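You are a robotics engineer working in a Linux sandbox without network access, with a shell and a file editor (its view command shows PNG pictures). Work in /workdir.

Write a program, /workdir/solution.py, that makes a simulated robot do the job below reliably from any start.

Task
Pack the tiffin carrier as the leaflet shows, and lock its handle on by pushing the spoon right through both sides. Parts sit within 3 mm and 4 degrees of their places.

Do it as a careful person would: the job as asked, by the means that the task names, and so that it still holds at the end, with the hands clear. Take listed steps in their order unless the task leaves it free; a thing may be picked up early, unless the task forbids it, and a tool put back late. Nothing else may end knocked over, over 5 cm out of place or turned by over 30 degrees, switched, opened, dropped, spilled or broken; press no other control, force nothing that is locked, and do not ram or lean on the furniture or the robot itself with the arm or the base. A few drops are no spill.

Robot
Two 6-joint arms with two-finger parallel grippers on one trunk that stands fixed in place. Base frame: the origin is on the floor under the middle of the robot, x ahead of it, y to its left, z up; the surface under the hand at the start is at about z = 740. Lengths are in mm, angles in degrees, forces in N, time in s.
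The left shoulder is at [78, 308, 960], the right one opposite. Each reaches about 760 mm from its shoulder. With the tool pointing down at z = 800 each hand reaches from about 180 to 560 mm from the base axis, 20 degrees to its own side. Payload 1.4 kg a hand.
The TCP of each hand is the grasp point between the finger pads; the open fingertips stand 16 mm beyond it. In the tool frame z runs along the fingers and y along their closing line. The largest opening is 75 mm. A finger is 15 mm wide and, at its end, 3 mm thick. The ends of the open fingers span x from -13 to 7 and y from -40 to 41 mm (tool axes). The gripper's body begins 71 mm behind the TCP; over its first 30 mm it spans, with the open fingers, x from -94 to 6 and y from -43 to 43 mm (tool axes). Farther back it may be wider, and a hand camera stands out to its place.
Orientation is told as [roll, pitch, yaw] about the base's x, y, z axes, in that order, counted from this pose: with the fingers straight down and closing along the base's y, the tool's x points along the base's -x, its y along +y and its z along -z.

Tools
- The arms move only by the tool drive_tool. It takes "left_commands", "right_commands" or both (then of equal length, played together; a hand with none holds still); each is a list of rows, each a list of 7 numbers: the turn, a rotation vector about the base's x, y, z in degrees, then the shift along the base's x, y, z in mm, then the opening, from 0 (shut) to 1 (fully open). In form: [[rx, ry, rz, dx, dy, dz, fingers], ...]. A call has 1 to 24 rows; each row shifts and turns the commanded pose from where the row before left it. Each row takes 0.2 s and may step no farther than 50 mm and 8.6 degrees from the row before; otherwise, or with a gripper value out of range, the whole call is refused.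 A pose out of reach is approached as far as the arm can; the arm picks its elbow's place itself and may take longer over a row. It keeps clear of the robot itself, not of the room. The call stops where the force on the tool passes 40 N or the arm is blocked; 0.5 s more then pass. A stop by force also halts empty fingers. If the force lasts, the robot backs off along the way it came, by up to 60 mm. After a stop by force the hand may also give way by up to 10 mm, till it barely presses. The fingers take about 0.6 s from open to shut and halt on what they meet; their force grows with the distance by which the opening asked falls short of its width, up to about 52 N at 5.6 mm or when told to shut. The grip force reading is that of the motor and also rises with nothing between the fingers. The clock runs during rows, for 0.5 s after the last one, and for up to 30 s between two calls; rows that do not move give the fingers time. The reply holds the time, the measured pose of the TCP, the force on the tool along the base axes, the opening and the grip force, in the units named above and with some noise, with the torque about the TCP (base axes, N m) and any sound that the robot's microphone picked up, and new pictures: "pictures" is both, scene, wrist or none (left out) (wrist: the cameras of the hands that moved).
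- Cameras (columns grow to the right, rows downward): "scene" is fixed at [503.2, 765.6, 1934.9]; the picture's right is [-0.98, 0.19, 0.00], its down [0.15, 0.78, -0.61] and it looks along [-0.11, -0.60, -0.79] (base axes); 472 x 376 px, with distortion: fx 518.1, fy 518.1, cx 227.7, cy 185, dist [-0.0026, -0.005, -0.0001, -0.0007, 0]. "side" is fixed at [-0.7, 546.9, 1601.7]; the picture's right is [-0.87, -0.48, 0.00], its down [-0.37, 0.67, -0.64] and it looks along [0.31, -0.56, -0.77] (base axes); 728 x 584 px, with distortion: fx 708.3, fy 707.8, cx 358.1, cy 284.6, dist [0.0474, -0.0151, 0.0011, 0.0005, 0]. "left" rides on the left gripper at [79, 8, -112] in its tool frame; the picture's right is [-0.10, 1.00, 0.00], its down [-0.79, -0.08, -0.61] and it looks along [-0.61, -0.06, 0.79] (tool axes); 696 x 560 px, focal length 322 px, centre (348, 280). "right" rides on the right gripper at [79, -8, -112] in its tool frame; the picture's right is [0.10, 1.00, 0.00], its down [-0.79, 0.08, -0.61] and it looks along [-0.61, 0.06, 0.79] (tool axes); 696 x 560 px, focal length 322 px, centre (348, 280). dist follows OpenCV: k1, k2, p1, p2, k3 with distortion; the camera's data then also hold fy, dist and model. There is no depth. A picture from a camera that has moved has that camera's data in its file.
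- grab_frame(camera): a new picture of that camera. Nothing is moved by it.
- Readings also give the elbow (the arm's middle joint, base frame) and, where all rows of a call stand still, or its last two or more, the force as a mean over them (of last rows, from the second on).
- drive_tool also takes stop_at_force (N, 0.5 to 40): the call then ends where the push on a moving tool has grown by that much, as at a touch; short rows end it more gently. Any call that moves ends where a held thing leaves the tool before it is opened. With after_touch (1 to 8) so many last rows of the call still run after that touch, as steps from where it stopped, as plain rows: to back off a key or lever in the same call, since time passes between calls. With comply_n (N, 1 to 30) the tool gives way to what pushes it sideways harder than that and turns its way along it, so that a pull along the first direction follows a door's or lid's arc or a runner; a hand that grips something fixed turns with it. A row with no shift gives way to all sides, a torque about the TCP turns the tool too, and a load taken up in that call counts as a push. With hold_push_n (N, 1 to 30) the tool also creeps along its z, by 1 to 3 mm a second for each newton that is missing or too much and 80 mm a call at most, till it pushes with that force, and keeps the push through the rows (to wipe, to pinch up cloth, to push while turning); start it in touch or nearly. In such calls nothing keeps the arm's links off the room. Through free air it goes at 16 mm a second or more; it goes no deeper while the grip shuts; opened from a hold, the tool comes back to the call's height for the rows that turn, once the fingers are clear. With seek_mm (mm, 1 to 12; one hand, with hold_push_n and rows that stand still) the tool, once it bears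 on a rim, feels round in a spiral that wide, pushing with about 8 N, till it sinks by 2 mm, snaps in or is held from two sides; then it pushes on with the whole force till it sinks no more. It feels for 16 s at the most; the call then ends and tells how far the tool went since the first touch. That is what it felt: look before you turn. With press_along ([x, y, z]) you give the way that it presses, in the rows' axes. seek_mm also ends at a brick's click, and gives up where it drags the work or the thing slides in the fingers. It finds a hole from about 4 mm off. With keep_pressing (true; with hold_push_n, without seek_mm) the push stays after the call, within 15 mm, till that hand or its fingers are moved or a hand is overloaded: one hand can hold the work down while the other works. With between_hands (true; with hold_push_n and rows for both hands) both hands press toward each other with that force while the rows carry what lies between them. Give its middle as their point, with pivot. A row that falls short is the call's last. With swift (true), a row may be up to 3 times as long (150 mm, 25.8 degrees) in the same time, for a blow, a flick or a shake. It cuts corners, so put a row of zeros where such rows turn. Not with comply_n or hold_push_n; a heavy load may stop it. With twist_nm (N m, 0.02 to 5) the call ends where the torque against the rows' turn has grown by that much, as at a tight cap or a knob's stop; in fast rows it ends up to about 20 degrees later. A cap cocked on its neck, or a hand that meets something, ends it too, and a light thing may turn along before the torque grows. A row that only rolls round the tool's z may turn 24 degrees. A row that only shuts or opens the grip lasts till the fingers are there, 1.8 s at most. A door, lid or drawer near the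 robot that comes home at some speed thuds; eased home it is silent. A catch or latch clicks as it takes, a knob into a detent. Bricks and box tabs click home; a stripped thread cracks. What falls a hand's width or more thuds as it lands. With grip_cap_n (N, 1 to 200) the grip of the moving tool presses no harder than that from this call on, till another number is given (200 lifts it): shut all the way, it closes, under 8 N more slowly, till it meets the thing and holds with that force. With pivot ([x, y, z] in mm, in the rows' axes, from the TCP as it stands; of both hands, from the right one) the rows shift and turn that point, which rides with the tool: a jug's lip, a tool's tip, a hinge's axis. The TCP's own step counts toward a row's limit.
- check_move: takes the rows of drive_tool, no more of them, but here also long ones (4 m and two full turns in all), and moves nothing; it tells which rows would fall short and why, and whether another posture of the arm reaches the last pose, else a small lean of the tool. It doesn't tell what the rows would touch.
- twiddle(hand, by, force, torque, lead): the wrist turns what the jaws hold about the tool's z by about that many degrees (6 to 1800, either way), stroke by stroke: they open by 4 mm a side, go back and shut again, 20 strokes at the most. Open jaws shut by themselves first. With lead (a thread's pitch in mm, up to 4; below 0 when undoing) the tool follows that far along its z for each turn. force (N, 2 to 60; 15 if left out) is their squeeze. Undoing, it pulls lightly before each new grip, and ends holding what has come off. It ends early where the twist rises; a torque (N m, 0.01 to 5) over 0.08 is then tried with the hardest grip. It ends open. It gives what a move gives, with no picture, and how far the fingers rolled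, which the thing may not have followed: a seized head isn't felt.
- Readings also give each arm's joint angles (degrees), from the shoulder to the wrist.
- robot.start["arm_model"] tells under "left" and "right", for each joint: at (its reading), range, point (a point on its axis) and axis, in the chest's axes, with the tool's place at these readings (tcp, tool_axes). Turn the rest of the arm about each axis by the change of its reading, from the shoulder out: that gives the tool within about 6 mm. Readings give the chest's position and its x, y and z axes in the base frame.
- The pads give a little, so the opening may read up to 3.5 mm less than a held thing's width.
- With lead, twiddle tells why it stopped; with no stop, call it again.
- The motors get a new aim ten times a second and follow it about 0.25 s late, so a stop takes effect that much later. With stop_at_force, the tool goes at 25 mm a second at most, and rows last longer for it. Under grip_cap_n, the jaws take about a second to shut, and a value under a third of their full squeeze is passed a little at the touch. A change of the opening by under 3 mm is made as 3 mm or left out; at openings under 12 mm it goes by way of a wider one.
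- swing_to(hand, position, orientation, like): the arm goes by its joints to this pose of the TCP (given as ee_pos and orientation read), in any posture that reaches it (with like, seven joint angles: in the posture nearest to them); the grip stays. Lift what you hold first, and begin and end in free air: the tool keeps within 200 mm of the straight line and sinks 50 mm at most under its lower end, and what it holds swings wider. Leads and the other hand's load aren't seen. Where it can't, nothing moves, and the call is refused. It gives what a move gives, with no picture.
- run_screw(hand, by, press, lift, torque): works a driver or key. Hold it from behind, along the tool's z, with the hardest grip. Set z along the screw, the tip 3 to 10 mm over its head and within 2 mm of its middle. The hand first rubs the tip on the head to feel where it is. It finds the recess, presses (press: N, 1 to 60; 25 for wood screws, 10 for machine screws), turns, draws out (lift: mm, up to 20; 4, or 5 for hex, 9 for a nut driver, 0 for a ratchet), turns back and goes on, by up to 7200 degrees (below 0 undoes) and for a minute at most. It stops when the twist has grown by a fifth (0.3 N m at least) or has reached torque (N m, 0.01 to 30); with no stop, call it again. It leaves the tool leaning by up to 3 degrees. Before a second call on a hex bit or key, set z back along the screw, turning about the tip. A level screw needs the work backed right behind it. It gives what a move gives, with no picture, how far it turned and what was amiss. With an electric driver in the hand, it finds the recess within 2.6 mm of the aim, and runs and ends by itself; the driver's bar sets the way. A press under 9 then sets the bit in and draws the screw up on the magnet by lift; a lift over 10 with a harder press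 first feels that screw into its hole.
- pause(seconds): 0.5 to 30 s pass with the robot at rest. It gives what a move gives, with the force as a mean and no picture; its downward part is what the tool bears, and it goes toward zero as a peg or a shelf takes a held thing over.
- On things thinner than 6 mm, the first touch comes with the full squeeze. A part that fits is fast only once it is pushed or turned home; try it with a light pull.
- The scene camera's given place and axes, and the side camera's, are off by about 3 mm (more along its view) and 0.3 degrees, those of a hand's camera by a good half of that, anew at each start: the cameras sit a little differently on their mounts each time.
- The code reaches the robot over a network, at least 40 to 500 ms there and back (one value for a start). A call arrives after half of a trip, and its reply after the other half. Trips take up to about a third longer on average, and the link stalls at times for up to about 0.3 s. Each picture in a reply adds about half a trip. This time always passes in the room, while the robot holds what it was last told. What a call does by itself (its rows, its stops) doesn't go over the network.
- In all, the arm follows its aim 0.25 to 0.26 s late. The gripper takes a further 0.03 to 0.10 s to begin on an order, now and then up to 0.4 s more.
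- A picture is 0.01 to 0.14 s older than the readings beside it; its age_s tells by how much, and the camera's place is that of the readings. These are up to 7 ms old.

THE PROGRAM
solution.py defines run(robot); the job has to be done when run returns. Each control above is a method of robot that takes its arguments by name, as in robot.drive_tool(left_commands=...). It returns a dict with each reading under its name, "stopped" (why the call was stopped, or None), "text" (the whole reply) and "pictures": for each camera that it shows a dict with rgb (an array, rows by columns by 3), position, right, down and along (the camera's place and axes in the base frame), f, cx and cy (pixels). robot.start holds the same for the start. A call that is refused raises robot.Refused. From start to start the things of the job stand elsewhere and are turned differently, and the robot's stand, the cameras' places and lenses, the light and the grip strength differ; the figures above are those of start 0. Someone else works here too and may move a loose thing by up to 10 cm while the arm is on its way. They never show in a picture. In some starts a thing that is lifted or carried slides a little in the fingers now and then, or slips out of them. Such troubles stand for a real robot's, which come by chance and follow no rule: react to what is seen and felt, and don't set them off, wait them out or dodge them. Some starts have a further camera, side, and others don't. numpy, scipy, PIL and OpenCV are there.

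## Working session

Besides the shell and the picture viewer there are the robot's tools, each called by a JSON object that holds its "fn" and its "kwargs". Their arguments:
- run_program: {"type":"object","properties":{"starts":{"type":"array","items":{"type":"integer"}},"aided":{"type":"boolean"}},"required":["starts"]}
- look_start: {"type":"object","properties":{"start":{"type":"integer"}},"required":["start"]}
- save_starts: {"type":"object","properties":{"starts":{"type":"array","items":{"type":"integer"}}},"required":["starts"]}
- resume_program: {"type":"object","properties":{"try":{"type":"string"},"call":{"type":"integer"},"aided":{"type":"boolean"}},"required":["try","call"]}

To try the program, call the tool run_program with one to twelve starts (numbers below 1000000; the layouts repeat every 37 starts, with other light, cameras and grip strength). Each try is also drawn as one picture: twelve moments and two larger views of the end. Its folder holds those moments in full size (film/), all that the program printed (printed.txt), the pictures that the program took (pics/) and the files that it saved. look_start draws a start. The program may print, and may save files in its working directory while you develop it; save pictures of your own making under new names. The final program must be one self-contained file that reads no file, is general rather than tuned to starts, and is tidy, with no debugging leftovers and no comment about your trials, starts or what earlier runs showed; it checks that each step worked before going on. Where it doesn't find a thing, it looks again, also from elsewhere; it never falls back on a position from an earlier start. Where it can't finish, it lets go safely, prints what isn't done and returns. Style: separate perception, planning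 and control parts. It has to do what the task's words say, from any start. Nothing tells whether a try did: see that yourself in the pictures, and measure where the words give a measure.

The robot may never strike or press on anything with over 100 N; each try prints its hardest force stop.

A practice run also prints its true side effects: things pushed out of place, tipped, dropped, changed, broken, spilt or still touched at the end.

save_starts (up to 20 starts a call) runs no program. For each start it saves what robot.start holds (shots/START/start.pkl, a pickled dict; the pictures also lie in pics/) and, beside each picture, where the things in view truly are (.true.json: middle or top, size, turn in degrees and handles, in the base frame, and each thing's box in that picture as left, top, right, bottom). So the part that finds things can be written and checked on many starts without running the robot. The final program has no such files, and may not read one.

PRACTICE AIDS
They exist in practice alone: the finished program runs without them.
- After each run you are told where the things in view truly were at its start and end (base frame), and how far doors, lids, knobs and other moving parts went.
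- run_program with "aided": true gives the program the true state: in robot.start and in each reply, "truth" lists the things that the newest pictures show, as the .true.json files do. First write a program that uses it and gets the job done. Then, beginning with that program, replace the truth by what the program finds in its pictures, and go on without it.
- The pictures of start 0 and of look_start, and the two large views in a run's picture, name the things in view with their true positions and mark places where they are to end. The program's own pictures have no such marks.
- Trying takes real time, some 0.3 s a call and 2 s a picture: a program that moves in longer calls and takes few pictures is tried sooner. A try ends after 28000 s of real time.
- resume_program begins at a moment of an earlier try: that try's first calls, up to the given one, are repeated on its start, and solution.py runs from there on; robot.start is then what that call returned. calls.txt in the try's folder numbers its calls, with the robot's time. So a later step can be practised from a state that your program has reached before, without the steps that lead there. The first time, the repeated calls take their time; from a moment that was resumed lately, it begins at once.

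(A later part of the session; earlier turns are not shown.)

```bash
cd /workdir && cat src/40_vision.py
```

```text
# =============================================================================
# Perception: finding things in the hand cameras' pictures
# =============================================================================


# Bounds on log(red / green), log(blue / green) and log(green), counted from the table's colour.
COLOURS = {"table": ((-0.45, -0.1, -1.2), (0.13, 0.3, 0.6)),
           "yellow": ((0.3, -2.0, -1.2), (0.85, -0.55, 0.9)),
           "green": ((-0.25, -0.9, -1.4), (0.28, -0.11, 0.25)),
           "red": ((0.62, -0.55, -1.8), (2.0, 0.3, 0.1)),
           "wood": ((0.38, -0.52, -1.0), (0.7, -0.17, 0.4)),
           "steel": ((0.14, -0.13, -0.5), (0.4, 0.2, 2.0)),
           "black": ((0.08, -0.2, -3.0), (0.5, 0.25, -0.3))}
LANDMARKS = ["rice tin", "spinach tin", "bean tin", "lid", "pickle cup"]
LIKELY = 0.3
KEPT_PICTURES = 7
GRID_STEP = 3
TABLE_GRID = np.moveaxis(np.mgrid[120:900:GRID_STEP, -660:460:GRID_STEP, 0:1], 0, -1)[:, :, 0]
TABLE_GRID = TABLE_GRID + UP * TABLE_TOP


def sample(image, pixels):
    pixels = pixels.astype(np.float32)
    return cv2.remap(image, pixels[..., 0], pixels[..., 1], cv2.INTER_LINEAR,
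                     borderMode=cv2.BORDER_REPLICATE)


class Picture:
    """One picture of a hand camera, with a mask of where its own gripper is not."""

    def __init__(self, arm, data, screens):
        self.arm, self.camera, self.screens = arm, arm.camera, screens
        self.rgb = np.asarray(data["rgb"])
        self.focal, self.centre = data["f"], np.array([data["cx"], data["cy"]]) - 0.5
        self.tones = cv2.GaussianBlur(np.sqrt(self.rgb.astype(np.float32) / 255), (0, 0), 0.7)
        free = np.ones(self.rgb.shape[:2], np.uint8)
        for solid in finger_solids(round(arm.opening)) + HAND_SOLIDS[:1]:
            pixels = self.project(apply(inverse(self.camera.local), solid.corners))
            cv2.fillConvexPoly(free, cv2.convexHull(pixels.astype(np.int32)), 0)
        free[[0, -1]] = free[:, [0, -1]] = 0
        self.free = cv2.erode(free, np.ones((11, 11), np.uint8))

    def project(self, points):
        """The pixels of points that are given in the camera's axes."""
        return points[..., :2] / np.maximum(points[..., 2:], 1.0) * self.focal + self.centre

    def values(self, image, points):
        """What an image holds where these points (base frame) show."""
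        pixels = self.project(apply(inverse(self.camera.place), points))
        pixels = np.rint(pixels.clip(0, np.array(self.free.shape[::-1]) - 1)).astype(int)
        return image[pixels[..., 1], pixels[..., 0]]

    def shows(self, points):
        return self.values(self.free, points) > 0

    def colours(self):
        """A mask for each colour; the table's own colour makes up for the light."""
        red, green, blue = cv2.split(np.log(cv2.GaussianBlur(self.rgb, (0, 0), 1.0) + np.float32(8)))
        shades = cv2.merge([red - green, blue - green, green])
        seen = self.values(shades, TABLE_GRID[::5, ::5])[self.shows(TABLE_GRID[::5, ::5])]
        table = np.array([-0.26, -0.04, 4.7])
        for width in (0.14, 0.08):
            like = seen[abs(seen - table)[:, :2].max(axis=1) < width]
            table = np.median(like, axis=0) if len(like) > 30 else table
        masks = {name: cv2.inRange(shades, table + low, table + high) > 0
                 for name, (low, high) in COLOURS.items()}
        return {**masks, **{"no " + name: ~mask for name, mask in masks.items()}}

    def outline_pixels(self, place, samples):
        """The pixels and normals of outline samples, for a place in the camera's axes."""
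        pixels = self.project(apply(place, samples[:, :3]))
        ahead = self.project(apply(place, samples[:, :3] + samples[:, 3:6])) - pixels
        return pixels, unit(ahead[:, ::-1] * [1, -1])

    def outline_strength(self, place, samples):
        """How strong the edges are close to an outline at that place (base frame)."""
        pixels, normals = self.outline_pixels(inverse(self.camera.place) @ place, samples)
        strengths = self.edge_strengths(pixels, normals, np.arange(-2.0, 3), samples[:, 6])
        shown = self.shows(apply(place, samples[:, :3]))
        return np.mean((np.minimum(strengths.max(axis=1), 0.1) - 0.03) * shown)

    def pixel_slopes(self, place, points, normals):
        """How far a twist of a thing at that place moves its points along these normals."""
        seen = apply(place, points)
        depth = seen[:, 2:]
        along = np.c_[normals, -(normals * seen[:, :2] / depth).sum(axis=1)] * self.focal / depth
        along = along @ place[:3, :3]
        return np.c_[np.cross(points, along), along]

    def edge_strengths(self, pixels, normals, offsets, ridges):
        """How well a step in colour, or a bright ridge, shows across each outline sample."""
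        normals = normals[:, None]
        places = pixels[:, None] + offsets[:, None] * normals
        along = normals[..., ::-1] * [1.2, -1.2]

        def tones(shift):
            return sum(sample(self.tones, places + shift * normals + k * along)
                       for k in (-1, 0, 1)) / 3

        steps = np.linalg.norm(tones(0.8) - tones(-0.8), axis=-1)
        if not ridges.any():
            return steps
        width = (ridges / 2 + 1.2)[:, None, None]
        middle, inside, outside = (tones(shift).min(axis=-1) for shift in (0, width, -width))
        crests = middle - (inside + outside) / 2 - 0.2 * abs(inside - outside)
        return np.where(ridges[:, None] > 0, 1.5 * np.maximum(crests, 0), steps)


class OutlineMatch:
    """The outline of a thing, laid on the edges of a picture near where it is expected."""

    STEP = 0.25
    EDGE = 0.05

    def __init__(self, picture, thing, samples, random):
        self.picture, self.thing, self.points = picture, thing, samples[:, :3]
        place, jacobian = thing.seen_from(picture.camera)
        pixels, self.normals = picture.outline_pixels(place, samples)
        self.scales = picture.focal / apply(place, self.points)[:, 2]
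        values, vectors = np.linalg.eigh(jacobian @ thing.belief.covariance @ jacobian.T)
        modes = (picture.pixel_slopes(place, self.points, self.normals)
                 @ (vectors * np.sqrt(np.maximum(values, 0))))
        self.doubt = np.linalg.norm(modes, axis=1).max()
        reach = min(3 * self.doubt + 3, 45)
        offsets = np.arange(-reach, reach, self.STEP)
        strengths = picture.edge_strengths(pixels, self.normals, offsets,
                                           samples[:, 6] * self.scales)
        shifts = self.search(modes, offsets, strengths, random)
        found, self.trust = self.nearest_edges(shifts, offsets, strengths)
        self.targets = pixels + found[:, None] * self.normals

    def search(self, modes, offsets, strengths, random):
        """The shifts of the samples under the likeliest motion, found from coarse to fine."""
        merits = (strengths ** 2 / (strengths ** 2 + 2 * self.EDGE ** 2)).astype(np.float32)
        merits *= strengths >= cv2.dilate(strengths, np.ones((1, 7)))
        rows = np.arange(len(modes))
        mean, scatter = np.zeros(6), 1.3 * np.eye(6)
        for blur in np.geomspace(max(self.doubt / 3, 0.8), 0.6, 4 + int(min(self.doubt, 6))):
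            smooth = cv2.GaussianBlur(merits, (0, 1), blur / self.STEP) * 2.5 * blur / self.STEP
            tries = mean + random.standard_normal((500, 6)) @ scatter
            columns = np.rint((tries @ modes.T - offsets[0]) / self.STEP).astype(int)
            scores = (np.minimum(smooth, 1)[rows, columns.clip(0, len(offsets) - 1)].mean(axis=1)
                      - 0.006 * (tries ** 2).sum(axis=1))
            best = tries[np.argsort(scores)[-25:]]
            mean = best[-12:].mean(axis=0)
            scatter = np.linalg.cholesky(1.3 * np.cov(best.T) + 1e-6 * np.eye(6)).T
        return modes @ mean

    def nearest_edges(self, shifts, offsets, strengths):
        peaks = strengths * (strengths >= cv2.dilate(strengths, np.ones((1, 7))))
        trust = peaks ** 2 / (peaks ** 2 + self.EDGE ** 2)
        nearness = np.exp(-0.5 * ((offsets - shifts[:, None]) / 1.3) ** 2)
        columns = (trust * nearness).argmax(axis=1)
        return offsets[columns], trust[np.arange(len(columns)), columns]

    def misses(self, place):
        pixels = self.picture.project(apply(place, self.points))
        return ((self.targets - pixels) * self.normals).sum(axis=1)

    def measure(self):
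        place, jacobian = self.thing.seen_from(self.picture.camera)
        misses, noise = self.misses(place), np.hypot(0.4, 0.25 * self.scales)
        # Neighbouring samples share their errors, so many count for little more than a few.
        weights = self.trust / (noise ** 2 + misses ** 2) / (1 + self.trust.sum() / 40)
        return misses, weights, self.picture.pixel_slopes(place, self.points, self.normals), jacobian

    def support(self):
        """The share of the outline that lies on edges."""
        misses = self.misses(self.thing.seen_from(self.picture.camera)[0])
        return np.mean(self.trust * np.exp(-0.5 * (misses / np.hypot(0.6, 0.4 * self.scales)) ** 2))


def colour_map(pictures, colour, height):
    """Over the table's grid, the share of the pictures that show a colour at that height."""
    plane, hits, views = TABLE_GRID + UP * height, 0.1, 0.3
    for picture in pictures:
        seen = picture.values(picture.free * (1 + picture.colours[colour]), plane)
        hits, views = hits + (seen == 2), views + (seen > 0)
    return (hits / views).astype(np.float32)


def likely_places(pictures, shape, height, allowed, count=3):
    """The poses at that height over the table at which a shape's colours match best."""
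    key = shape.patches[0][1].mean(axis=0) * [1, 1, 0]
    yaws = range(0, shape.symmetry, 4) if shape.symmetry and shape is not FRAME else [0]
    scores = np.tile(allowed.astype(np.float32), (len(yaws), 1, 1))
    _, rows, columns = scores.shape
    for colour, points in shape.patches:
        hits = np.pad(colour_map(pictures, colour, height + points[:, 2].mean()), 80)
        for score, yaw in zip(scores, yaws):
            steps = np.rint(apply(yawed(yaw), points - key) / GRID_STEP).astype(int) + 80
            score *= sum(hits[i:i + rows, j:j + columns] for i, j, _ in steps) / len(steps)
    scores = gaussian_filter(scores, 0.8, mode=("wrap", "nearest", "nearest"), truncate=2)
    places = []
    while len(places) < count and scores.max() > 0.45 ** len(shape.patches):
        turn, i, j = np.unravel_index(scores.argmax(), scores.shape)
        places.append(pose(TABLE_GRID[i, j] + UP * height, (0, 0, yaws[turn])) @ pose(-key))
        scores[:, max(i - 13, 0):i + 14, max(j - 13, 0):j + 14] = 0
    return places


class Scene:
    """What is known of the arms, the table and the things, and how pictures add to it."""

    def __init__(self, start):
        self.belief, self.random = Belief(), np.random.default_rng(0)
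        self.arms = {side: Arm(self.belief, side, start) for side in ("left", "right")}
        self.things = {name: Thing(self.belief, name) for name in SHAPES}
        # Of the frame's two like ends, the one towards the right shoulder counts as +x.
        self.things["frame"].local = yawed(-135)
        self.viewpoints = itertools.cycle(
            [Body(self.belief, np.eye(4), np.zeros(6)) for _ in range(KEPT_PICTURES)])
        self.table = np.array([TABLE_GRID[0, 0, :2], TABLE_GRID[-1, -1, :2]])

    def stack(self):
        """The frame and all that has been packed into it."""
        frame = self.things["frame"]
        return [frame] + [thing for thing in self.things.values() if thing.parent is frame]

    def top_of(self, thing):
        """The highest large part that has been packed into a thing, or else the thing itself."""
        parts = [part for part in self.things.values()
                 if part.parent is thing and part.shape.radius > 25]
        return max(parts, key=lambda part: part.local[2, 3], default=thing)

    def picture(self, side, data):
        self.arms[side].stands_at(camera_pose(data) @ inverse(self.arms[side].mount))
        screens = [(arm.place, finger_solids(round(arm.opening)) + HAND_SOLIDS + CAMERA_SOLIDS, 3)
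                   for arm in self.arms.values() if arm.side != side]
        return Picture(self.arms[side], data, screens)

    def keep(self, picture):
        """Leaves the picture's viewpoint in the filter, for use after the arm has moved on."""
        viewpoint = next(self.viewpoints)
        viewpoint.restart(np.eye(4), np.zeros(6), picture.camera)
        viewpoint.attach(None)
        picture.camera = viewpoint

    def visible(self, picture, points, owner=None):
        """Which of these points (base frame) of a thing the picture shows."""
        eye, shown = picture.camera.place[:3, 3], picture.shows(points)
        screens = [(thing.place, thing.shape.solids, -0.5 if thing is owner else 0.5)
                   for thing in self.things.values() if thing.found or thing is owner]
        for place, solids, margin in screens + picture.screens:
            to_local = inverse(place)
            local_eye, local = apply(to_local, eye), apply(to_local, points)
            for solid in solids:
                if shown.any():
                    shown[shown] = ~solid.hides(local_eye, local[shown], margin)
        return shown

    def fit(self, picture, thing):
        """Corrects the estimate by a thing's outline; gives its support, or None if unseen."""
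        outline, match = thing.shape.outline, None
        for attempt in range(3):
            samples = outline[self.visible(picture, apply(thing.place, outline[:, :3]), thing)]
            if len(samples) < 18:
                return None
            before = self.belief.covariance
            match = OutlineMatch(picture, thing, samples, self.random)
            self.belief.update(match.measure)
            if match.doubt < 3 or attempt == 2:
                break
            self.belief.covariance += (before - self.belief.covariance) * (2.5 / match.doubt) ** 2
        return match.support()

    def colour_match(self, picture, thing):
        """How well a thing's colours show where it is thought to be; None if it is hidden."""
        shares = []
        for colour, points in thing.shape.patches:
            points = apply(thing.place, points)
            shown = self.visible(picture, points, thing)
            if shown.mean() > 0.3:
                shares.append(picture.values(picture.colours[colour], points[shown]).mean())
            elif not shares:
                return None
        return np.prod(shares) + 0.01

    def track(self, picture, thing):
        """Looks for a thing where it is thought to be; gives the match's merit, if it shows."""
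        start = self.belief.saved()
        merit = self.fit(picture, thing)
        if merit is not None and not thing.holder:
            colours = self.colour_match(picture, thing)
            merit *= 0.9 if colours is None else min(1, 0.5 + colours)
        if (merit or 0) < LIKELY:
            self.belief.restore(start)
        return merit

    def follow(self, picture, thing):
        """Tracks a thing that may also have been pushed, or may have slid in the fingers."""
        start = self.belief.saved()
        merit = self.track(picture, thing)
        if merit is None or merit > 0.75:
            return merit
        unmoved = self.belief.saved()
        self.belief.restore(start)
        if thing.holder:
            thing.doubt(spread(6, 3, 3, 3), about=thing.parent.place)
        else:
            (thing.parent or thing).doubt(spread(0, 5, 6, 0))
        moved_merit = self.track(picture, thing) or 0
        if moved_merit > max(merit, LIKELY) + 0.15:
            return moved_merit
        self.belief.restore(unmoved)
        return merit

    def observe(self, picture):
        """Tracks all known things: the round ones first, and of them the nearest."""
        eye = picture.camera.place[:3, 3]
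        known = sorted((thing for thing in self.things.values() if thing.found),
                       key=lambda thing: (thing.shape.symmetry, math.dist(thing.place[:3, 3], eye)))
        merits = {thing.name: self.follow(picture, thing) for thing in known}
        for thing in known:
            if thing.parent:
                continue
            top = self.top_of(thing)
            merit = max(merits[part.name] or 0 for part in (thing, top))
            if merit >= LIKELY:
                thing.missing = False
            elif merit and (self.colour_match(picture, top) or 1) < 0.2:
                thing.missing = True
        return merits

    def sight(self, picture, thing, place):
        """Corrects the estimate so that the thing shows about where that place does now."""
        key = np.tile(thing.shape.patches[0][1].mean(axis=0), (2, 1))
        target = picture.project(apply(inverse(picture.camera.place) @ place, key[0]))

        def measure():
            seen, jacobian = thing.seen_from(picture.camera)
            noise = np.hypot(2, 3 * picture.focal / seen[2, 3])
            return (target - picture.project(apply(seen, key[0])), np.full(2, noise ** -2),
                    picture.pixel_slopes(seen, key, np.eye(2)), jacobian)

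        self.belief.update(measure)

    def free_spots(self, thing):
        """The cells of the table's grid at which no other thing stands."""
        spots = TABLE_GRID[..., :2]
        free = ((spots > self.table[0] - 10) & (spots < self.table[1] + 10)).all(axis=-1)
        for other in self.things.values():
            if other.found and other is not thing and not other.parent:
                free &= (np.linalg.norm(spots - other.place[:2, 3], axis=-1)
                         > other.shape.radius + thing.shape.radius - 15)
        return free

    def search(self, pictures, thing):
        """Looks for a thing anywhere on the table; gives the weight of evidence found."""
        start, best, evidence = self.belief.saved(), None, 0.15
        top, last = self.top_of(thing), thing.place
        rise = top.place[2, 3] - last[2, 3]
        places = [place for height in ((REST_HEIGHT, 0) if thing.shape is SPOON else (rise,))
                  for place in likely_places(pictures, top.shape, height, self.free_spots(thing))]
        for place in places:
            points = apply(place, top.shape.patches[0][1])
            views = sorted(pictures, reverse=True, key=lambda picture: (
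                picture.shows(points).mean() ** 2 / math.dist(picture.camera.place[:3, 3], points[0])))
            if thing.missing:
                thing.restart(shifted(place, -rise * UP), spread(0.1, 3, 60, 0.2))
            self.sight(views[0], top, place)
            if thing.shape is FRAME:
                self.fit(views[0], top)
                self.turn_uprights(views, thing, yaw_of(last))
            merits = [self.track(picture, part) for picture in views for part in {top: 0, thing: 0}]
            total = sum(merit - LIKELY for merit in merits if merit is not None)
            if total > evidence:
                best, evidence = self.belief.saved(), total
            self.belief.restore(start)
        if not best:
            return 0
        self.belief.restore(best)
        thing.found, thing.missing = True, False
        return evidence

    @staticmethod
    def turn_uprights(pictures, frame, last_yaw):
        """Turns the frame about its round base till its uprights lie on edges."""
        places = [pose(frame.place[:3, 3], UP * (last_yaw + turn)) for turn in range(-90, 90, 2)]
        frame.restart(max(places, key=lambda place: sum(
            picture.outline_strength(place, mirrored(UPRIGHT, 0)) for picture in pictures)),
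            spread(0.1, 3, 3, 0.2))

    def calibrate(self, picture):
        """Finds the bulk of an arm's errors from the plainest things in its first picture."""
        start, trials = self.belief.saved(), []
        things = [self.things[name] for name in LANDMARKS]
        known = [thing.found for thing in things]
        for first in range(len(things)):
            evidence = sum(self.search([picture], thing) for thing in things[first:] + things[:first])
            trials.append((evidence, self.belief.saved(), [thing.found for thing in things]))
            self.belief.restore(start)
            for thing, found in zip(things, known):
                thing.found, thing.missing = found, not found
        _, best, known = max(trials, key=lambda trial: trial[0])
        self.belief.restore(best)
        self.belief.covariance += 0.03 * start[1]
        for thing, found in zip(things, known):
            thing.found, thing.missing = found, not found
            thing.doubt(spread(0, 0, 1.5, 0))

    def measure_table(self, pictures):
        """Finds the table's bounds; walls stand at its far and right edges."""
        seen = cv2.morphologyEx(np.uint8(colour_map(pictures, "table", 0) > 0.5),
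                                cv2.MORPH_OPEN, np.ones((7, 7)))
        _, _, boxes, _ = cv2.connectedComponentsWithStats(seen)
        j, i, columns, rows, _ = max(boxes[1:], key=lambda box: box[4])
        self.table = np.array([TABLE_GRID[i, j, :2], TABLE_GRID[i + rows - 1, j + columns - 1, :2]])
```

```bash
cd /workdir && cat src/50_planning.py && cat src/70_job.py
```

```text
# =============================================================================
# Planning
# =============================================================================


class Trouble(Exception):
    """A step cannot go on as planned."""


class Workspace:
    """The room that one hand has among the things, the walls and the other arm."""

    def __init__(self, scene, side, ignored=()):
        self.arm, self.random = scene.arms[side], scene.random
        self.walls = scene.table[0, 0] + 640, scene.table[0, 1] + 3
        self.obstacles = [(inverse(thing.place), solid) for thing in scene.things.values()
                          if thing.found and thing.parent is not self.arm and thing not in ignored
                          for solid in thing.shape.solids]
        self.obstacles += [(np.eye(4), solid) for solid in TRUNK_SOLIDS]
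        for arm in scene.arms.values():
            self.obstacles += [(inverse(arm.shoulder.place), solid) for solid in SHOULDER_SOLIDS]
            if arm is not self.arm and arm not in ignored:
                hand = apply(arm.place, hand_balls(round(arm.opening))[::2, :3])
                forearm = arm.chain.balls(arm.joints[None])[0]
                self.obstacles += [(np.eye(4), Balls(hand, 35)), (np.eye(4), Balls(forearm, 65))]

    def clearance(self, tools, balls, joints=None):
        """For each tool pose, how far these balls, and the arm at these joints, stay clear."""
        points = balls[:, :3] @ tools[:, :3, :3].transpose(0, 2, 1) + tools[:, None, :3, 3]
        radii = balls[:, 3]
        if joints is not None:
            forearm = apply(self.arm.base, self.arm.chain.balls(joints))
            points = np.concatenate([points, forearm], axis=1)
            radii = np.r_[radii, np.full(forearm.shape[1], Chain.BALL_RADIUS)]
        gaps = np.minimum(points[..., 2] - TABLE_TOP,
                          np.minimum(self.walls[0] - points[..., 0], points[..., 1] - self.walls[1]))
        gaps = np.minimum(gaps - radii, 40).min(axis=1)
        low, high = (points - radii[:, None]).min(axis=1), (points + radii[:, None]).max(axis=1)
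        for to_local, solid in self.obstacles:
            corners = apply(inverse(to_local), solid.corners)
            near = np.maximum(corners.min(axis=0) - high, low - corners.max(axis=0)).max(axis=1) < gaps
            if near.any():
                distances = solid.distance(apply(to_local, points[near].reshape(-1, 3)))
                gaps[near] = np.minimum(gaps[near], (distances.reshape(-1, len(radii)) - radii).min(axis=1))
        return gaps

    def cost(self, tools, opening):
        """How awkward each tool pose is; infinite where it is out of reach or meets something."""
        joints, room = self.arm.true_joints(tools)
        costs, usable = np.full(len(tools), np.inf), room > 3
        if usable.any():
            gaps = self.clearance(tools[usable], hand_balls(opening), joints[usable])
            costs[usable] = (np.where(gaps > 0, 30 / (abs(gaps) + 3), np.inf) + 40 / room[usable]
                             + ((joints[usable, 4] - 90) / 45) ** 2)
        return costs


class Route:
    """A short way from one tool pose to another that is in reach and clear of everything.

    A stop on it is the tool's position, its turn about the vertical, and the share that is
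    done of the remaining turn. So a thing that is level at both ends stays level.
    """

    def __init__(self, space, start, goal, balls):
        self.space, self.start, self.balls = space, start, balls
        ends = np.array([start, goal])
        joints, rooms = space.arm.true_joints(ends)
        self.room, self.end_gaps = min(3, rooms.min() - 0.5), space.clearance(ends, balls, joints)
        sweep = ((joints[1] - joints[0]) * space.arm.chain.senses)[[0, 5]].sum()
        turn = yawed(-sweep) @ goal @ inverse(start)
        sweep += np.arctan2(turn[1, 0] - turn[0, 1], turn[0, 0] + turn[1, 1]) / DEG
        self.remainder = turn_of(yawed(-sweep) @ goal @ inverse(start))
        self.ends = np.array([[*start[:3, 3], 0, 0], [*goal[:3, 3], sweep, 1]])
        self.scales = np.array([1, 1, 1.3, 2, 2 * np.linalg.norm(self.remainder)])

    def tools(self, stops):
        turns = (Rotation.from_rotvec(stops[:, 3:4] * DEG * UP)
                 * Rotation.from_rotvec(stops[:, 4:] * DEG * self.remainder))
        tools = np.tile(np.eye(4), (len(stops), 1, 1))
        tools[:, :3, :3], tools[:, :3, 3] = turns.as_matrix() @ self.start[:3, :3], stops[:, :3]
        return tools

    def clear(self, stops, margin):
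        tools = self.tools(stops)
        joints, rooms = self.space.arm.true_joints(tools)
        away = np.linalg.norm((stops[:, None] - self.ends) * self.scales, axis=2)
        wanted = np.minimum((self.end_gaps - 2 + 0.1 * away).min(axis=1), margin)
        return (rooms > self.room) & (self.space.clearance(tools, self.balls, joints) > wanted)

    def random_stop(self):
        random = self.space.random
        stop = random.uniform(self.ends.min(axis=0) - (130, 130, 0, 50, 0),
                              self.ends.max(axis=0) + (100, 130, 0, 50, 0))
        stop[2] = random.uniform(self.ends[:, 2].min(), TABLE_TOP + 380)
        return stop

    def grow(self, tree, aim, margin):
        """Extends the nearest of a list of ways towards a stop; tells whether it got there."""
        way = tree[np.linalg.norm(([way[-1] for way in tree] - aim) * self.scales, axis=1).argmin()]
        leg = self.evenly([way[-1], aim], 16)[1:]
        count = np.r_[self.clear(leg, margin), False].argmin()
        tree += [[*way, stop] for stop in leg[:count]]
        return count == len(leg)

    def search(self, margin):
        """Grows ways from both ends at random till two meet; gives their stops, or None."""
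        outward, inward = [[self.ends[0]]], [[self.ends[1]]]
        for first, second in [(outward, inward), (inward, outward)] * 150:
            if self.grow(first, second[-1][-1], margin):
                return outward[-1] + inward[-1][-2::-1]
            self.grow(first, self.random_stop(), margin)
        return None

    def shortened(self, stops, margin):
        """Cuts corners at random, in all of a stop's numbers or in some, where that stays clear."""
        random, stops = self.space.random, self.evenly(stops, 16)
        for _ in range(70):
            first, last = np.sort(random.integers(-3, len(stops) + 3, 2).clip(0, len(stops) - 1))
            part = stops[first:last + 1]
            cut = np.where(random.random(5) < 0.7, np.linspace(part[0], part[-1], len(part)), part)
            if abs(cut - part).max() > 2 and self.clear(cut, margin).all():
                part[:] = cut
        return stops

    def evenly(self, stops, step):
        marks = np.r_[0, np.linalg.norm(np.diff(stops, axis=0) * self.scales, axis=1).cumsum()]
        even = np.linspace(0, marks[-1], 2 + int(marks[-1] / step))
        return np.array([np.interp(even, marks, values) for values in np.transpose(stops)]).T

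    def poses(self):
        for margin in (18, 12, 7):
            stops = self.search(margin)
            if stops:
                return self.tools(self.evenly(self.shortened(stops, margin), 26)[1:])
        raise Trouble("there is no clear way for the hand")


def grasp(tip, heading=0.0, tilt=0.0, lean=0.0):
    """The tool's pose with its fingertips here, tilted ahead and leaning aside."""
    return (pose(tip, (0, 0, heading)) @ pose(turn=(lean, 0, 0)) @ pose(turn=(0, -tilt, 0))
            @ FINGERS_DOWN @ pose((0, 0, -16)))


def backed_off(tools, distance):
    """The tool drawn back halfway between straight up and along its fingers."""
    return shifted(tools, distance * unit(UP - tools[..., :3, 2]))



def load_balls(thing, grip):
    """Small balls, in the tool's axes, on the outline of a thing held with this grip."""
    points = apply(inverse(grip), thing.shape.points)
    return np.c_[points, np.full(len(points), 2.0)]


class Hold:
    """How a kind of thing is held.

    Its grips are pairs of a penalty and the tool's pose in the thing's axes. Its spins are
    pairs of a penalty and a turn of the grip about the vertical through the pivot; where the
    thing is not round, the closing fingers turn it into line.
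    """

    def __init__(self, grips, width, mass, spins=None, pivot=(0, 0, 0), loose=14):
        self.penalties, self.grips = map(np.array, zip(*grips))
        self.spin_penalties, angles = zip(*(spins or [(0, angle) for angle in range(0, 360, 10)]))
        self.spins = np.array([pose(pivot, (0, 0, angle)) @ inverse(pose(pivot)) for angle in angles])
        self.width, self.wide, self.loose, self.mass = width, width + 18, width + loose, mass

    def fits(self, opening):
        """Whether shut fingers that stand this far apart have the thing between them."""
        return max(self.width - 6, 0.8) < opening < self.width + 8


def tin_hold(mass):
    return Hold([(((tilt - 10) / 10) ** 2, grasp((0, side * TIN_WALL, 28), 0, tilt))
                 for side in (-1, 1) for tilt in (-20, -10, 0, 10, 20, 30, 40, 46, 52)], 3, mass)


CUP_HOLD = Hold([(((tilt - 12) / 14) ** 2, grasp((0, 0, 14), 0, tilt)) for tilt in range(-18, 49, 6)],
                42, 0.05, loose=5)
LID_HOLD = Hold([(((tilt - 12) / 14) ** 2, grasp((0, 0, 14), 0, tilt)) for tilt in range(-18, 46, 9)],
                21, 0.08)
HANDLE_HOLD = Hold([(((tilt - 12) / 14) ** 2, grasp((0, 0, 62), 0, tilt) @ pose((4, 0, 12)))
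                    for tilt in range(-16, 73, 8)], 15, 0.1,
                   [((skew / 10) ** 2, end + skew) for end in (0, 180) for skew in range(-40, 41, 10)])
SPOON_HOLD = Hold([(abs(tilt) / 10 + (lean / 10) ** 2 + (skew / 8) ** 2,
                    grasp((69, 0, -1), end + skew, tilt, lean) @ pose((3, 0, 0)))
                   for end in (0, 180) for skew in (-24, -12, 0, 12, 24)
                   for tilt in (-20, 0, 20) for lean in range(-32, 33, 8)], 31, 0.03, [(0, 0)])
HOLDS = {"rice tin": tin_hold(0.25), "spinach tin": tin_hold(0.25), "bean tin": tin_hold(0.25),
         "empty tin": tin_hold(0.1), "pickle cup": CUP_HOLD, "curd cup": CUP_HOLD,
         "lid": LID_HOLD, "handle": HANDLE_HOLD, "spoon": SPOON_HOLD}


class Target:
    """Where a thing is to go: level, at an offset from the foot of the stack or of a spot.

    Each of its ways lists the offsets, in its own axes, over which the thing may come in.
    """

    def __init__(self, offset, ways, yaws=range(0, 360, 5), below=None, frame=None):
        self.offset, self.ways, self.yaws, self.below, self.frame = offset, ways, yaws, below, frame

    def place(self, shift=(0, 0, 0), yaw=0):
        foot = pose(UP * TABLE_TOP)
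        if self.frame:
            foot = pose((*self.below.place[:2, 3], TABLE_TOP), UP * yaw_of(self.frame.place))
        return foot @ pose(np.add(self.offset, shift), UP * yaw)


def packing_targets(things):
    """The leaflet's steps in their order. The spoon's bowl ends on the frame's +x side."""
    frame = below = things["frame"]
    targets, height = {}, FRAME_FLOOR
    for name in ("rice tin", "spinach tin", "bean tin", "empty tin"):
        above = FRAME_HEIGHT + 15 - height
        ways = [[(0, side * 70, lift), (0, side * 30, lift), (0, 0, lift)]
                for lift in np.arange(16, above - 30, 35) for side in (-1, 1)]
        targets[name] = Target(UP * height, ways + [[UP * above]], below=below, frame=frame)
        below, height = things[name], height + TIN_PITCH
    for name, offset, entry, yaws in [
            ("pickle cup", (23, 0, height - TIN_PITCH + 4.5), UP * 55, range(0, 360, 5)),
            ("curd cup", (-23, 0, height - TIN_PITCH + 4.5), UP * 55, range(0, 360, 5)),
            ("lid", UP * height, UP * 65, range(0, 360, 5)),
            ("handle", UP * 180.5, UP * 42, (0, 180)),
            ("spoon", (15, 0, SLOT_HEIGHT - 5.2), (160, 0, 0), (0,))]:
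        targets[name] = Target(offset, [[entry]], yaws, below, frame)
    return targets


Plan = collections.namedtuple("Plan", "cost side spin grip target yaw way", defaults=[None] * 6)
NO_PLAN = Plan(np.inf)


def cheapest(plans):
    return min(plans, key=lambda plan: plan.cost, default=NO_PLAN)


class Carry:
    """Plans how one hand takes a thing to a target, with the other arm out of the way."""

    def __init__(self, scene, side, thing):
        self.side, self.thing, self.hold = side, thing, HOLDS[thing.name]
        ignored = [thing, *scene.arms.values()]
        self.space = Workspace(scene, side, ignored)
        self.load_space = Workspace(scene, side, ignored + scene.stack())

    def from_place(self, place, target):
        hold = self.hold
        tools = (place @ hold.spins[:, None] @ hold.grips).reshape(-1, 4, 4)
        costs = self.space.cost(tools, hold.wide) + self.space.cost(backed_off(tools, 55), hold.wide)
        costs = costs.reshape(len(hold.spins), -1) + np.add.outer(hold.spin_penalties, hold.penalties)
        return self.with_grips(hold.grips, target, costs.min(axis=0), hold.spins[costs.argmin(axis=0)])

    def with_grips(self, grips, target, grip_costs=(0.0,), spins=(None,)):
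        tools = np.array([target.place(yaw=yaw) for yaw in target.yaws])[:, None] @ grips
        tools, loose, best = tools.reshape(-1, 4, 4), self.hold.loose, NO_PLAN
        costs = 2 * self.space.cost(tools, loose) + self.space.cost(backed_off(tools, 45), loose)
        costs = costs.reshape(-1, len(grips)) + grip_costs
        for turn, index in zip(*np.unravel_index(np.argsort(costs, axis=None)[:30], costs.shape)):
            grip, yaw = grips[index], target.yaws[turn]
            for way in target.ways:
                entry = target.place(way[0])[:2, 3]
                cost = costs[turn, index] + way[0][2] / 20 + math.dist(entry, self.thing.place[:2, 3]) / 40
                if cost + 2 < best.cost:
                    cost += self.way_cost([target.place(shift, yaw) @ grip for shift in way], grip)
                    best = cheapest([best, Plan(cost, self.side, spins[index], grip, target, yaw, way)])
        return best

    def way_cost(self, tools, grip):
        gap = self.load_space.clearance(np.array(tools), load_balls(self.thing, grip)).min()
        return self.space.cost(np.array(tools), self.hold.width).max() + (30 / gap if gap > 6 else np.inf)


def table_spots(scene, thing):
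    """Free spots on the table where a thing can be set down, the handiest first."""
    spots = TABLE_GRID[::6, ::6].reshape(-1, 3) + UP * 10
    gaps = np.minimum(spots[:, :2] - scene.table[0], scene.table[1] - spots[:, :2]).min(axis=1) - 15
    for to_local, solid in Workspace(scene, "left", [thing, *scene.arms.values()]).obstacles:
        gaps = np.minimum(gaps, solid.distance(apply(to_local, spots)))
    gaps -= np.linalg.norm(thing.shape.points[:, :2], axis=1).max()
    spots, gaps = spots[gaps > 10, :2], gaps[gaps > 10]
    chosen = []
    for spot in spots[np.argsort(np.linalg.norm(spots - (350, 0), axis=1) + 2000 / gaps)]:
        if all(math.dist(spot, other) > 60 for other in chosen):
            chosen.append(spot)
    return [Target((*spot, 0), [[UP * 60]], range(0, 360, 15)) for spot in chosen[:10]]


def plan_carry(scene, thing, target):
    """The best way to bring a thing to its target, or to a spot from where it can get there."""
    carries = {side: Carry(scene, side, thing) for side in scene.arms}

    def towards(goal):
        if thing.holder:
            return carries[thing.holder].with_grips(inverse(thing.local)[None], goal)
        return cheapest(carry.from_place(thing.place, goal) for carry in carries.values())

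    best = towards(target)
    if best.cost < np.inf:
        return best
    for spot in table_spots(scene, thing):
        turns = [(yaw,) for yaw in spot.yaws] if thing.shape.symmetry else [spot.yaws]
        for yaws in turns:
            first = towards(Target(spot.offset, spot.ways, yaws))
            if first.cost + 10 < best.cost:
                onward = cheapest(carry.from_place(spot.place(yaw=yaws[0]), target)
                                  for carry in carries.values())
                best = cheapest([best, first._replace(cost=first.cost + onward.cost)])
    if best.cost == np.inf:
        raise Trouble(f"no hand can bring the {thing.name} to its place")
    return best


# =============================================================================
# Control: the job
# =============================================================================

PARKED = {"left": ((270, 330, 985), 0, 5), "right": ((260, -300, 985), 0, 5)}
LOOKOUTS = {"right": [((250, -290, 984), 0, 3), ((403, -290, 984), -5, 12), ((332, -127, 984), 55, 15)],
            "left": [((256, 120, 984), -5, 5), ((404, 150, 984), 0, 15), ((342, 66, 984), -60, 15)]}
ATTEMPTS = 10


class Job:
    def __init__(self, robot):
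        self.scene = Scene(robot.start)
        self.things, self.frame = self.scene.things, self.scene.things["frame"]
        self.hands = {side: Hand(robot, self.scene, side) for side in self.scene.arms}
        self.targets = packing_targets(self.things)

    def hand(self, side):
        """That hand, with the other one parked out of its way."""
        for other in self.hands.values():
            if other.side != side and math.dist(other.arm.place[:3, 3], PARKED[other.side][0]) > 60:
                other.visit(*PARKED[other.side])
        return self.hands[side]

    def survey(self):
        scene, pictures = self.scene, []
        self.hands["left"].slide(grasp(*PARKED["left"]), 35)
        for side, lookouts in LOOKOUTS.items():
            hand = self.hands[side]
            for lookout in lookouts:
                hand.follow(between(hand.arm.place, grasp(*lookout), 30, 6))
                picture = hand.picture()
                if lookout is lookouts[0]:
                    scene.calibrate(picture)
                scene.observe(picture)
                for name in LANDMARKS:
                    if not self.things[name].found:
                        scene.search([picture], self.things[name])
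                scene.keep(picture)
                pictures.append(picture)
            hand.follow(between(hand.arm.place, grasp(*PARKED[side]), 30, 6))
        scene.measure_table(pictures)
        for thing in self.things.values():
            if not thing.found:
                scene.search(pictures, thing)

    def look(self, hand, *wanted):
        """Takes a picture, in which these things have to show where they are thought to be."""
        picture = hand.picture()
        merits = self.scene.observe(picture)
        for thing in wanted:
            parts = [thing] + [part for part in self.things.values() if part.parent is thing]
            if max(merits[part.name] or 0 for part in parts) < LIKELY:
                if not thing.parent:
                    thing.missing = True
                    self.scene.search([picture], thing)
                raise Trouble(f"the {thing.name} is not where it was")

    def find(self, thing):
        """Looks for a missing thing from one lookout after the other, the nearest first."""
        pictures, last = [], thing.place[:3, 3]
        for side in sorted(LOOKOUTS, key=lambda side: math.dist(PARKED[side][0], last)):
            for lookout in LOOKOUTS[side]:
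                if not thing.missing:
                    return
                with contextlib.suppress(Trouble):
                    hand = self.hand(side)
                    hand.opening = 0 if hand.arm.load else hand.FULL_OPENING
                    hand.visit(*lookout)
                    pictures.append(hand.picture())
                    self.scene.observe(pictures[-1])
                    self.scene.keep(pictures[-1])
                    if thing.missing:
                        self.scene.search(pictures, thing)

    def pick(self, thing, plan):
        hand, hold = self.hand(plan.side), HOLDS[thing.name]

        def tool(distance):
            return backed_off(thing.place @ plan.spin @ plan.grip, distance)

        hand.opening = hold.wide
        hand.travel(tool(55))
        self.look(hand, thing)
        try:
            hand.slide(tool(22))
            self.look(hand, thing)
            hand.slide(tool(0), 8)
            self.look(hand, thing)
            hand.ease(tool(0))
            hand.set_fingers(0)
            thing.doubt(spread(0, 2, 1.5, 0), about=hand.arm.place)
            if not hold.fits(hand.arm.opening):
                hand.set_fingers(hold.wide)
                raise Trouble(f"the fingers missed the {thing.name}")
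            if thing.shape.symmetry:
                thing.local = thing.local @ plan.spin
            thing.attach(hand.arm)
            thing.doubt(spread(2.5, 2, 1.5, 1.5), about=hand.arm.place)
            hand.arm.load, hand.arm.load_at = hold.mass, apply(thing.local, UP * 15)
        finally:
            hand.slide(backed_off(hand.arm.place, 28))
        self.look(hand, thing)

    def release(self, hand, thing, parent):
        thing.attach(parent)
        hand.arm.load = 0
        hand.set_fingers(HOLDS[thing.name].loose)
        hand.slide(backed_off(hand.arm.place, 45), 9)
        thing.doubt(spread(2, 2, 2, 2))

    def put(self, thing, plan):
        hand, target = self.hand(plan.side), plan.target

        def tool(shift):
            return target.place(shift, plan.yaw) @ inverse(thing.local)

        def look(*others):
            self.frame.doubt(spread(0, 0.5, 0.5, 0))
            thing.doubt(spread(0.5, 0.5, 0.3, 0.3), about=hand.arm.place)
            self.look(hand, thing, *others)

        hand.travel(tool(plan.way[0]))
        look(*[self.frame] * bool(target.frame))
        hand.ease(tool(plan.way[0]), tolerance=2)
        for shift in [*plan.way[1:], UP * 9]:
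            hand.slide(tool(shift), 8)
            look()
        hand.ease(tool(UP * 7), thing.local[:3, 3])
        hand.arm.load = 0
        hand.rattle(tool(UP * -1))
        self.release(hand, thing, target.frame)
        self.look(hand, thing)

    def sits(self, thing):
        error = inverse(self.targets[thing.name].place()) @ thing.place
        return thing.parent is self.frame and np.linalg.norm(error[:3, 3]) < 3.5 and tilt_of(error) < 3

    def take_stock(self, thing):
        """Notes if the thing has left the fingers, and finds whatever has gone missing."""
        if thing.holder:
            hand = self.hands[thing.holder]
            if not HOLDS[thing.name].fits(hand.arm.opening):
                thing.attach(None)
                thing.missing, hand.arm.load = True, 0
        for name in ["frame", *self.targets]:
            if self.things[name].missing:
                self.find(self.things[name])
        for needed in (self.frame, thing):
            if needed.missing:
                raise Trouble(f"the {needed.name} is nowhere to be seen")

    def pack(self, thing):
        target = self.targets[thing.name]
        for _ in range(ATTEMPTS):
            try:
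                self.take_stock(thing)
                if not thing.holder:
                    self.pick(thing, plan_carry(self.scene, thing, target))
                self.put(thing, plan_carry(self.scene, thing, target))
                if self.sits(thing):
                    return
            except Trouble as trouble:
                print(f"Trying again: {trouble}.")
        raise Trouble(f"the {thing.name} would not go into its place")


def run(robot):
    job = Job(robot)
    job.survey()
    for name in job.targets:
        job.pack(job.things[name])
```

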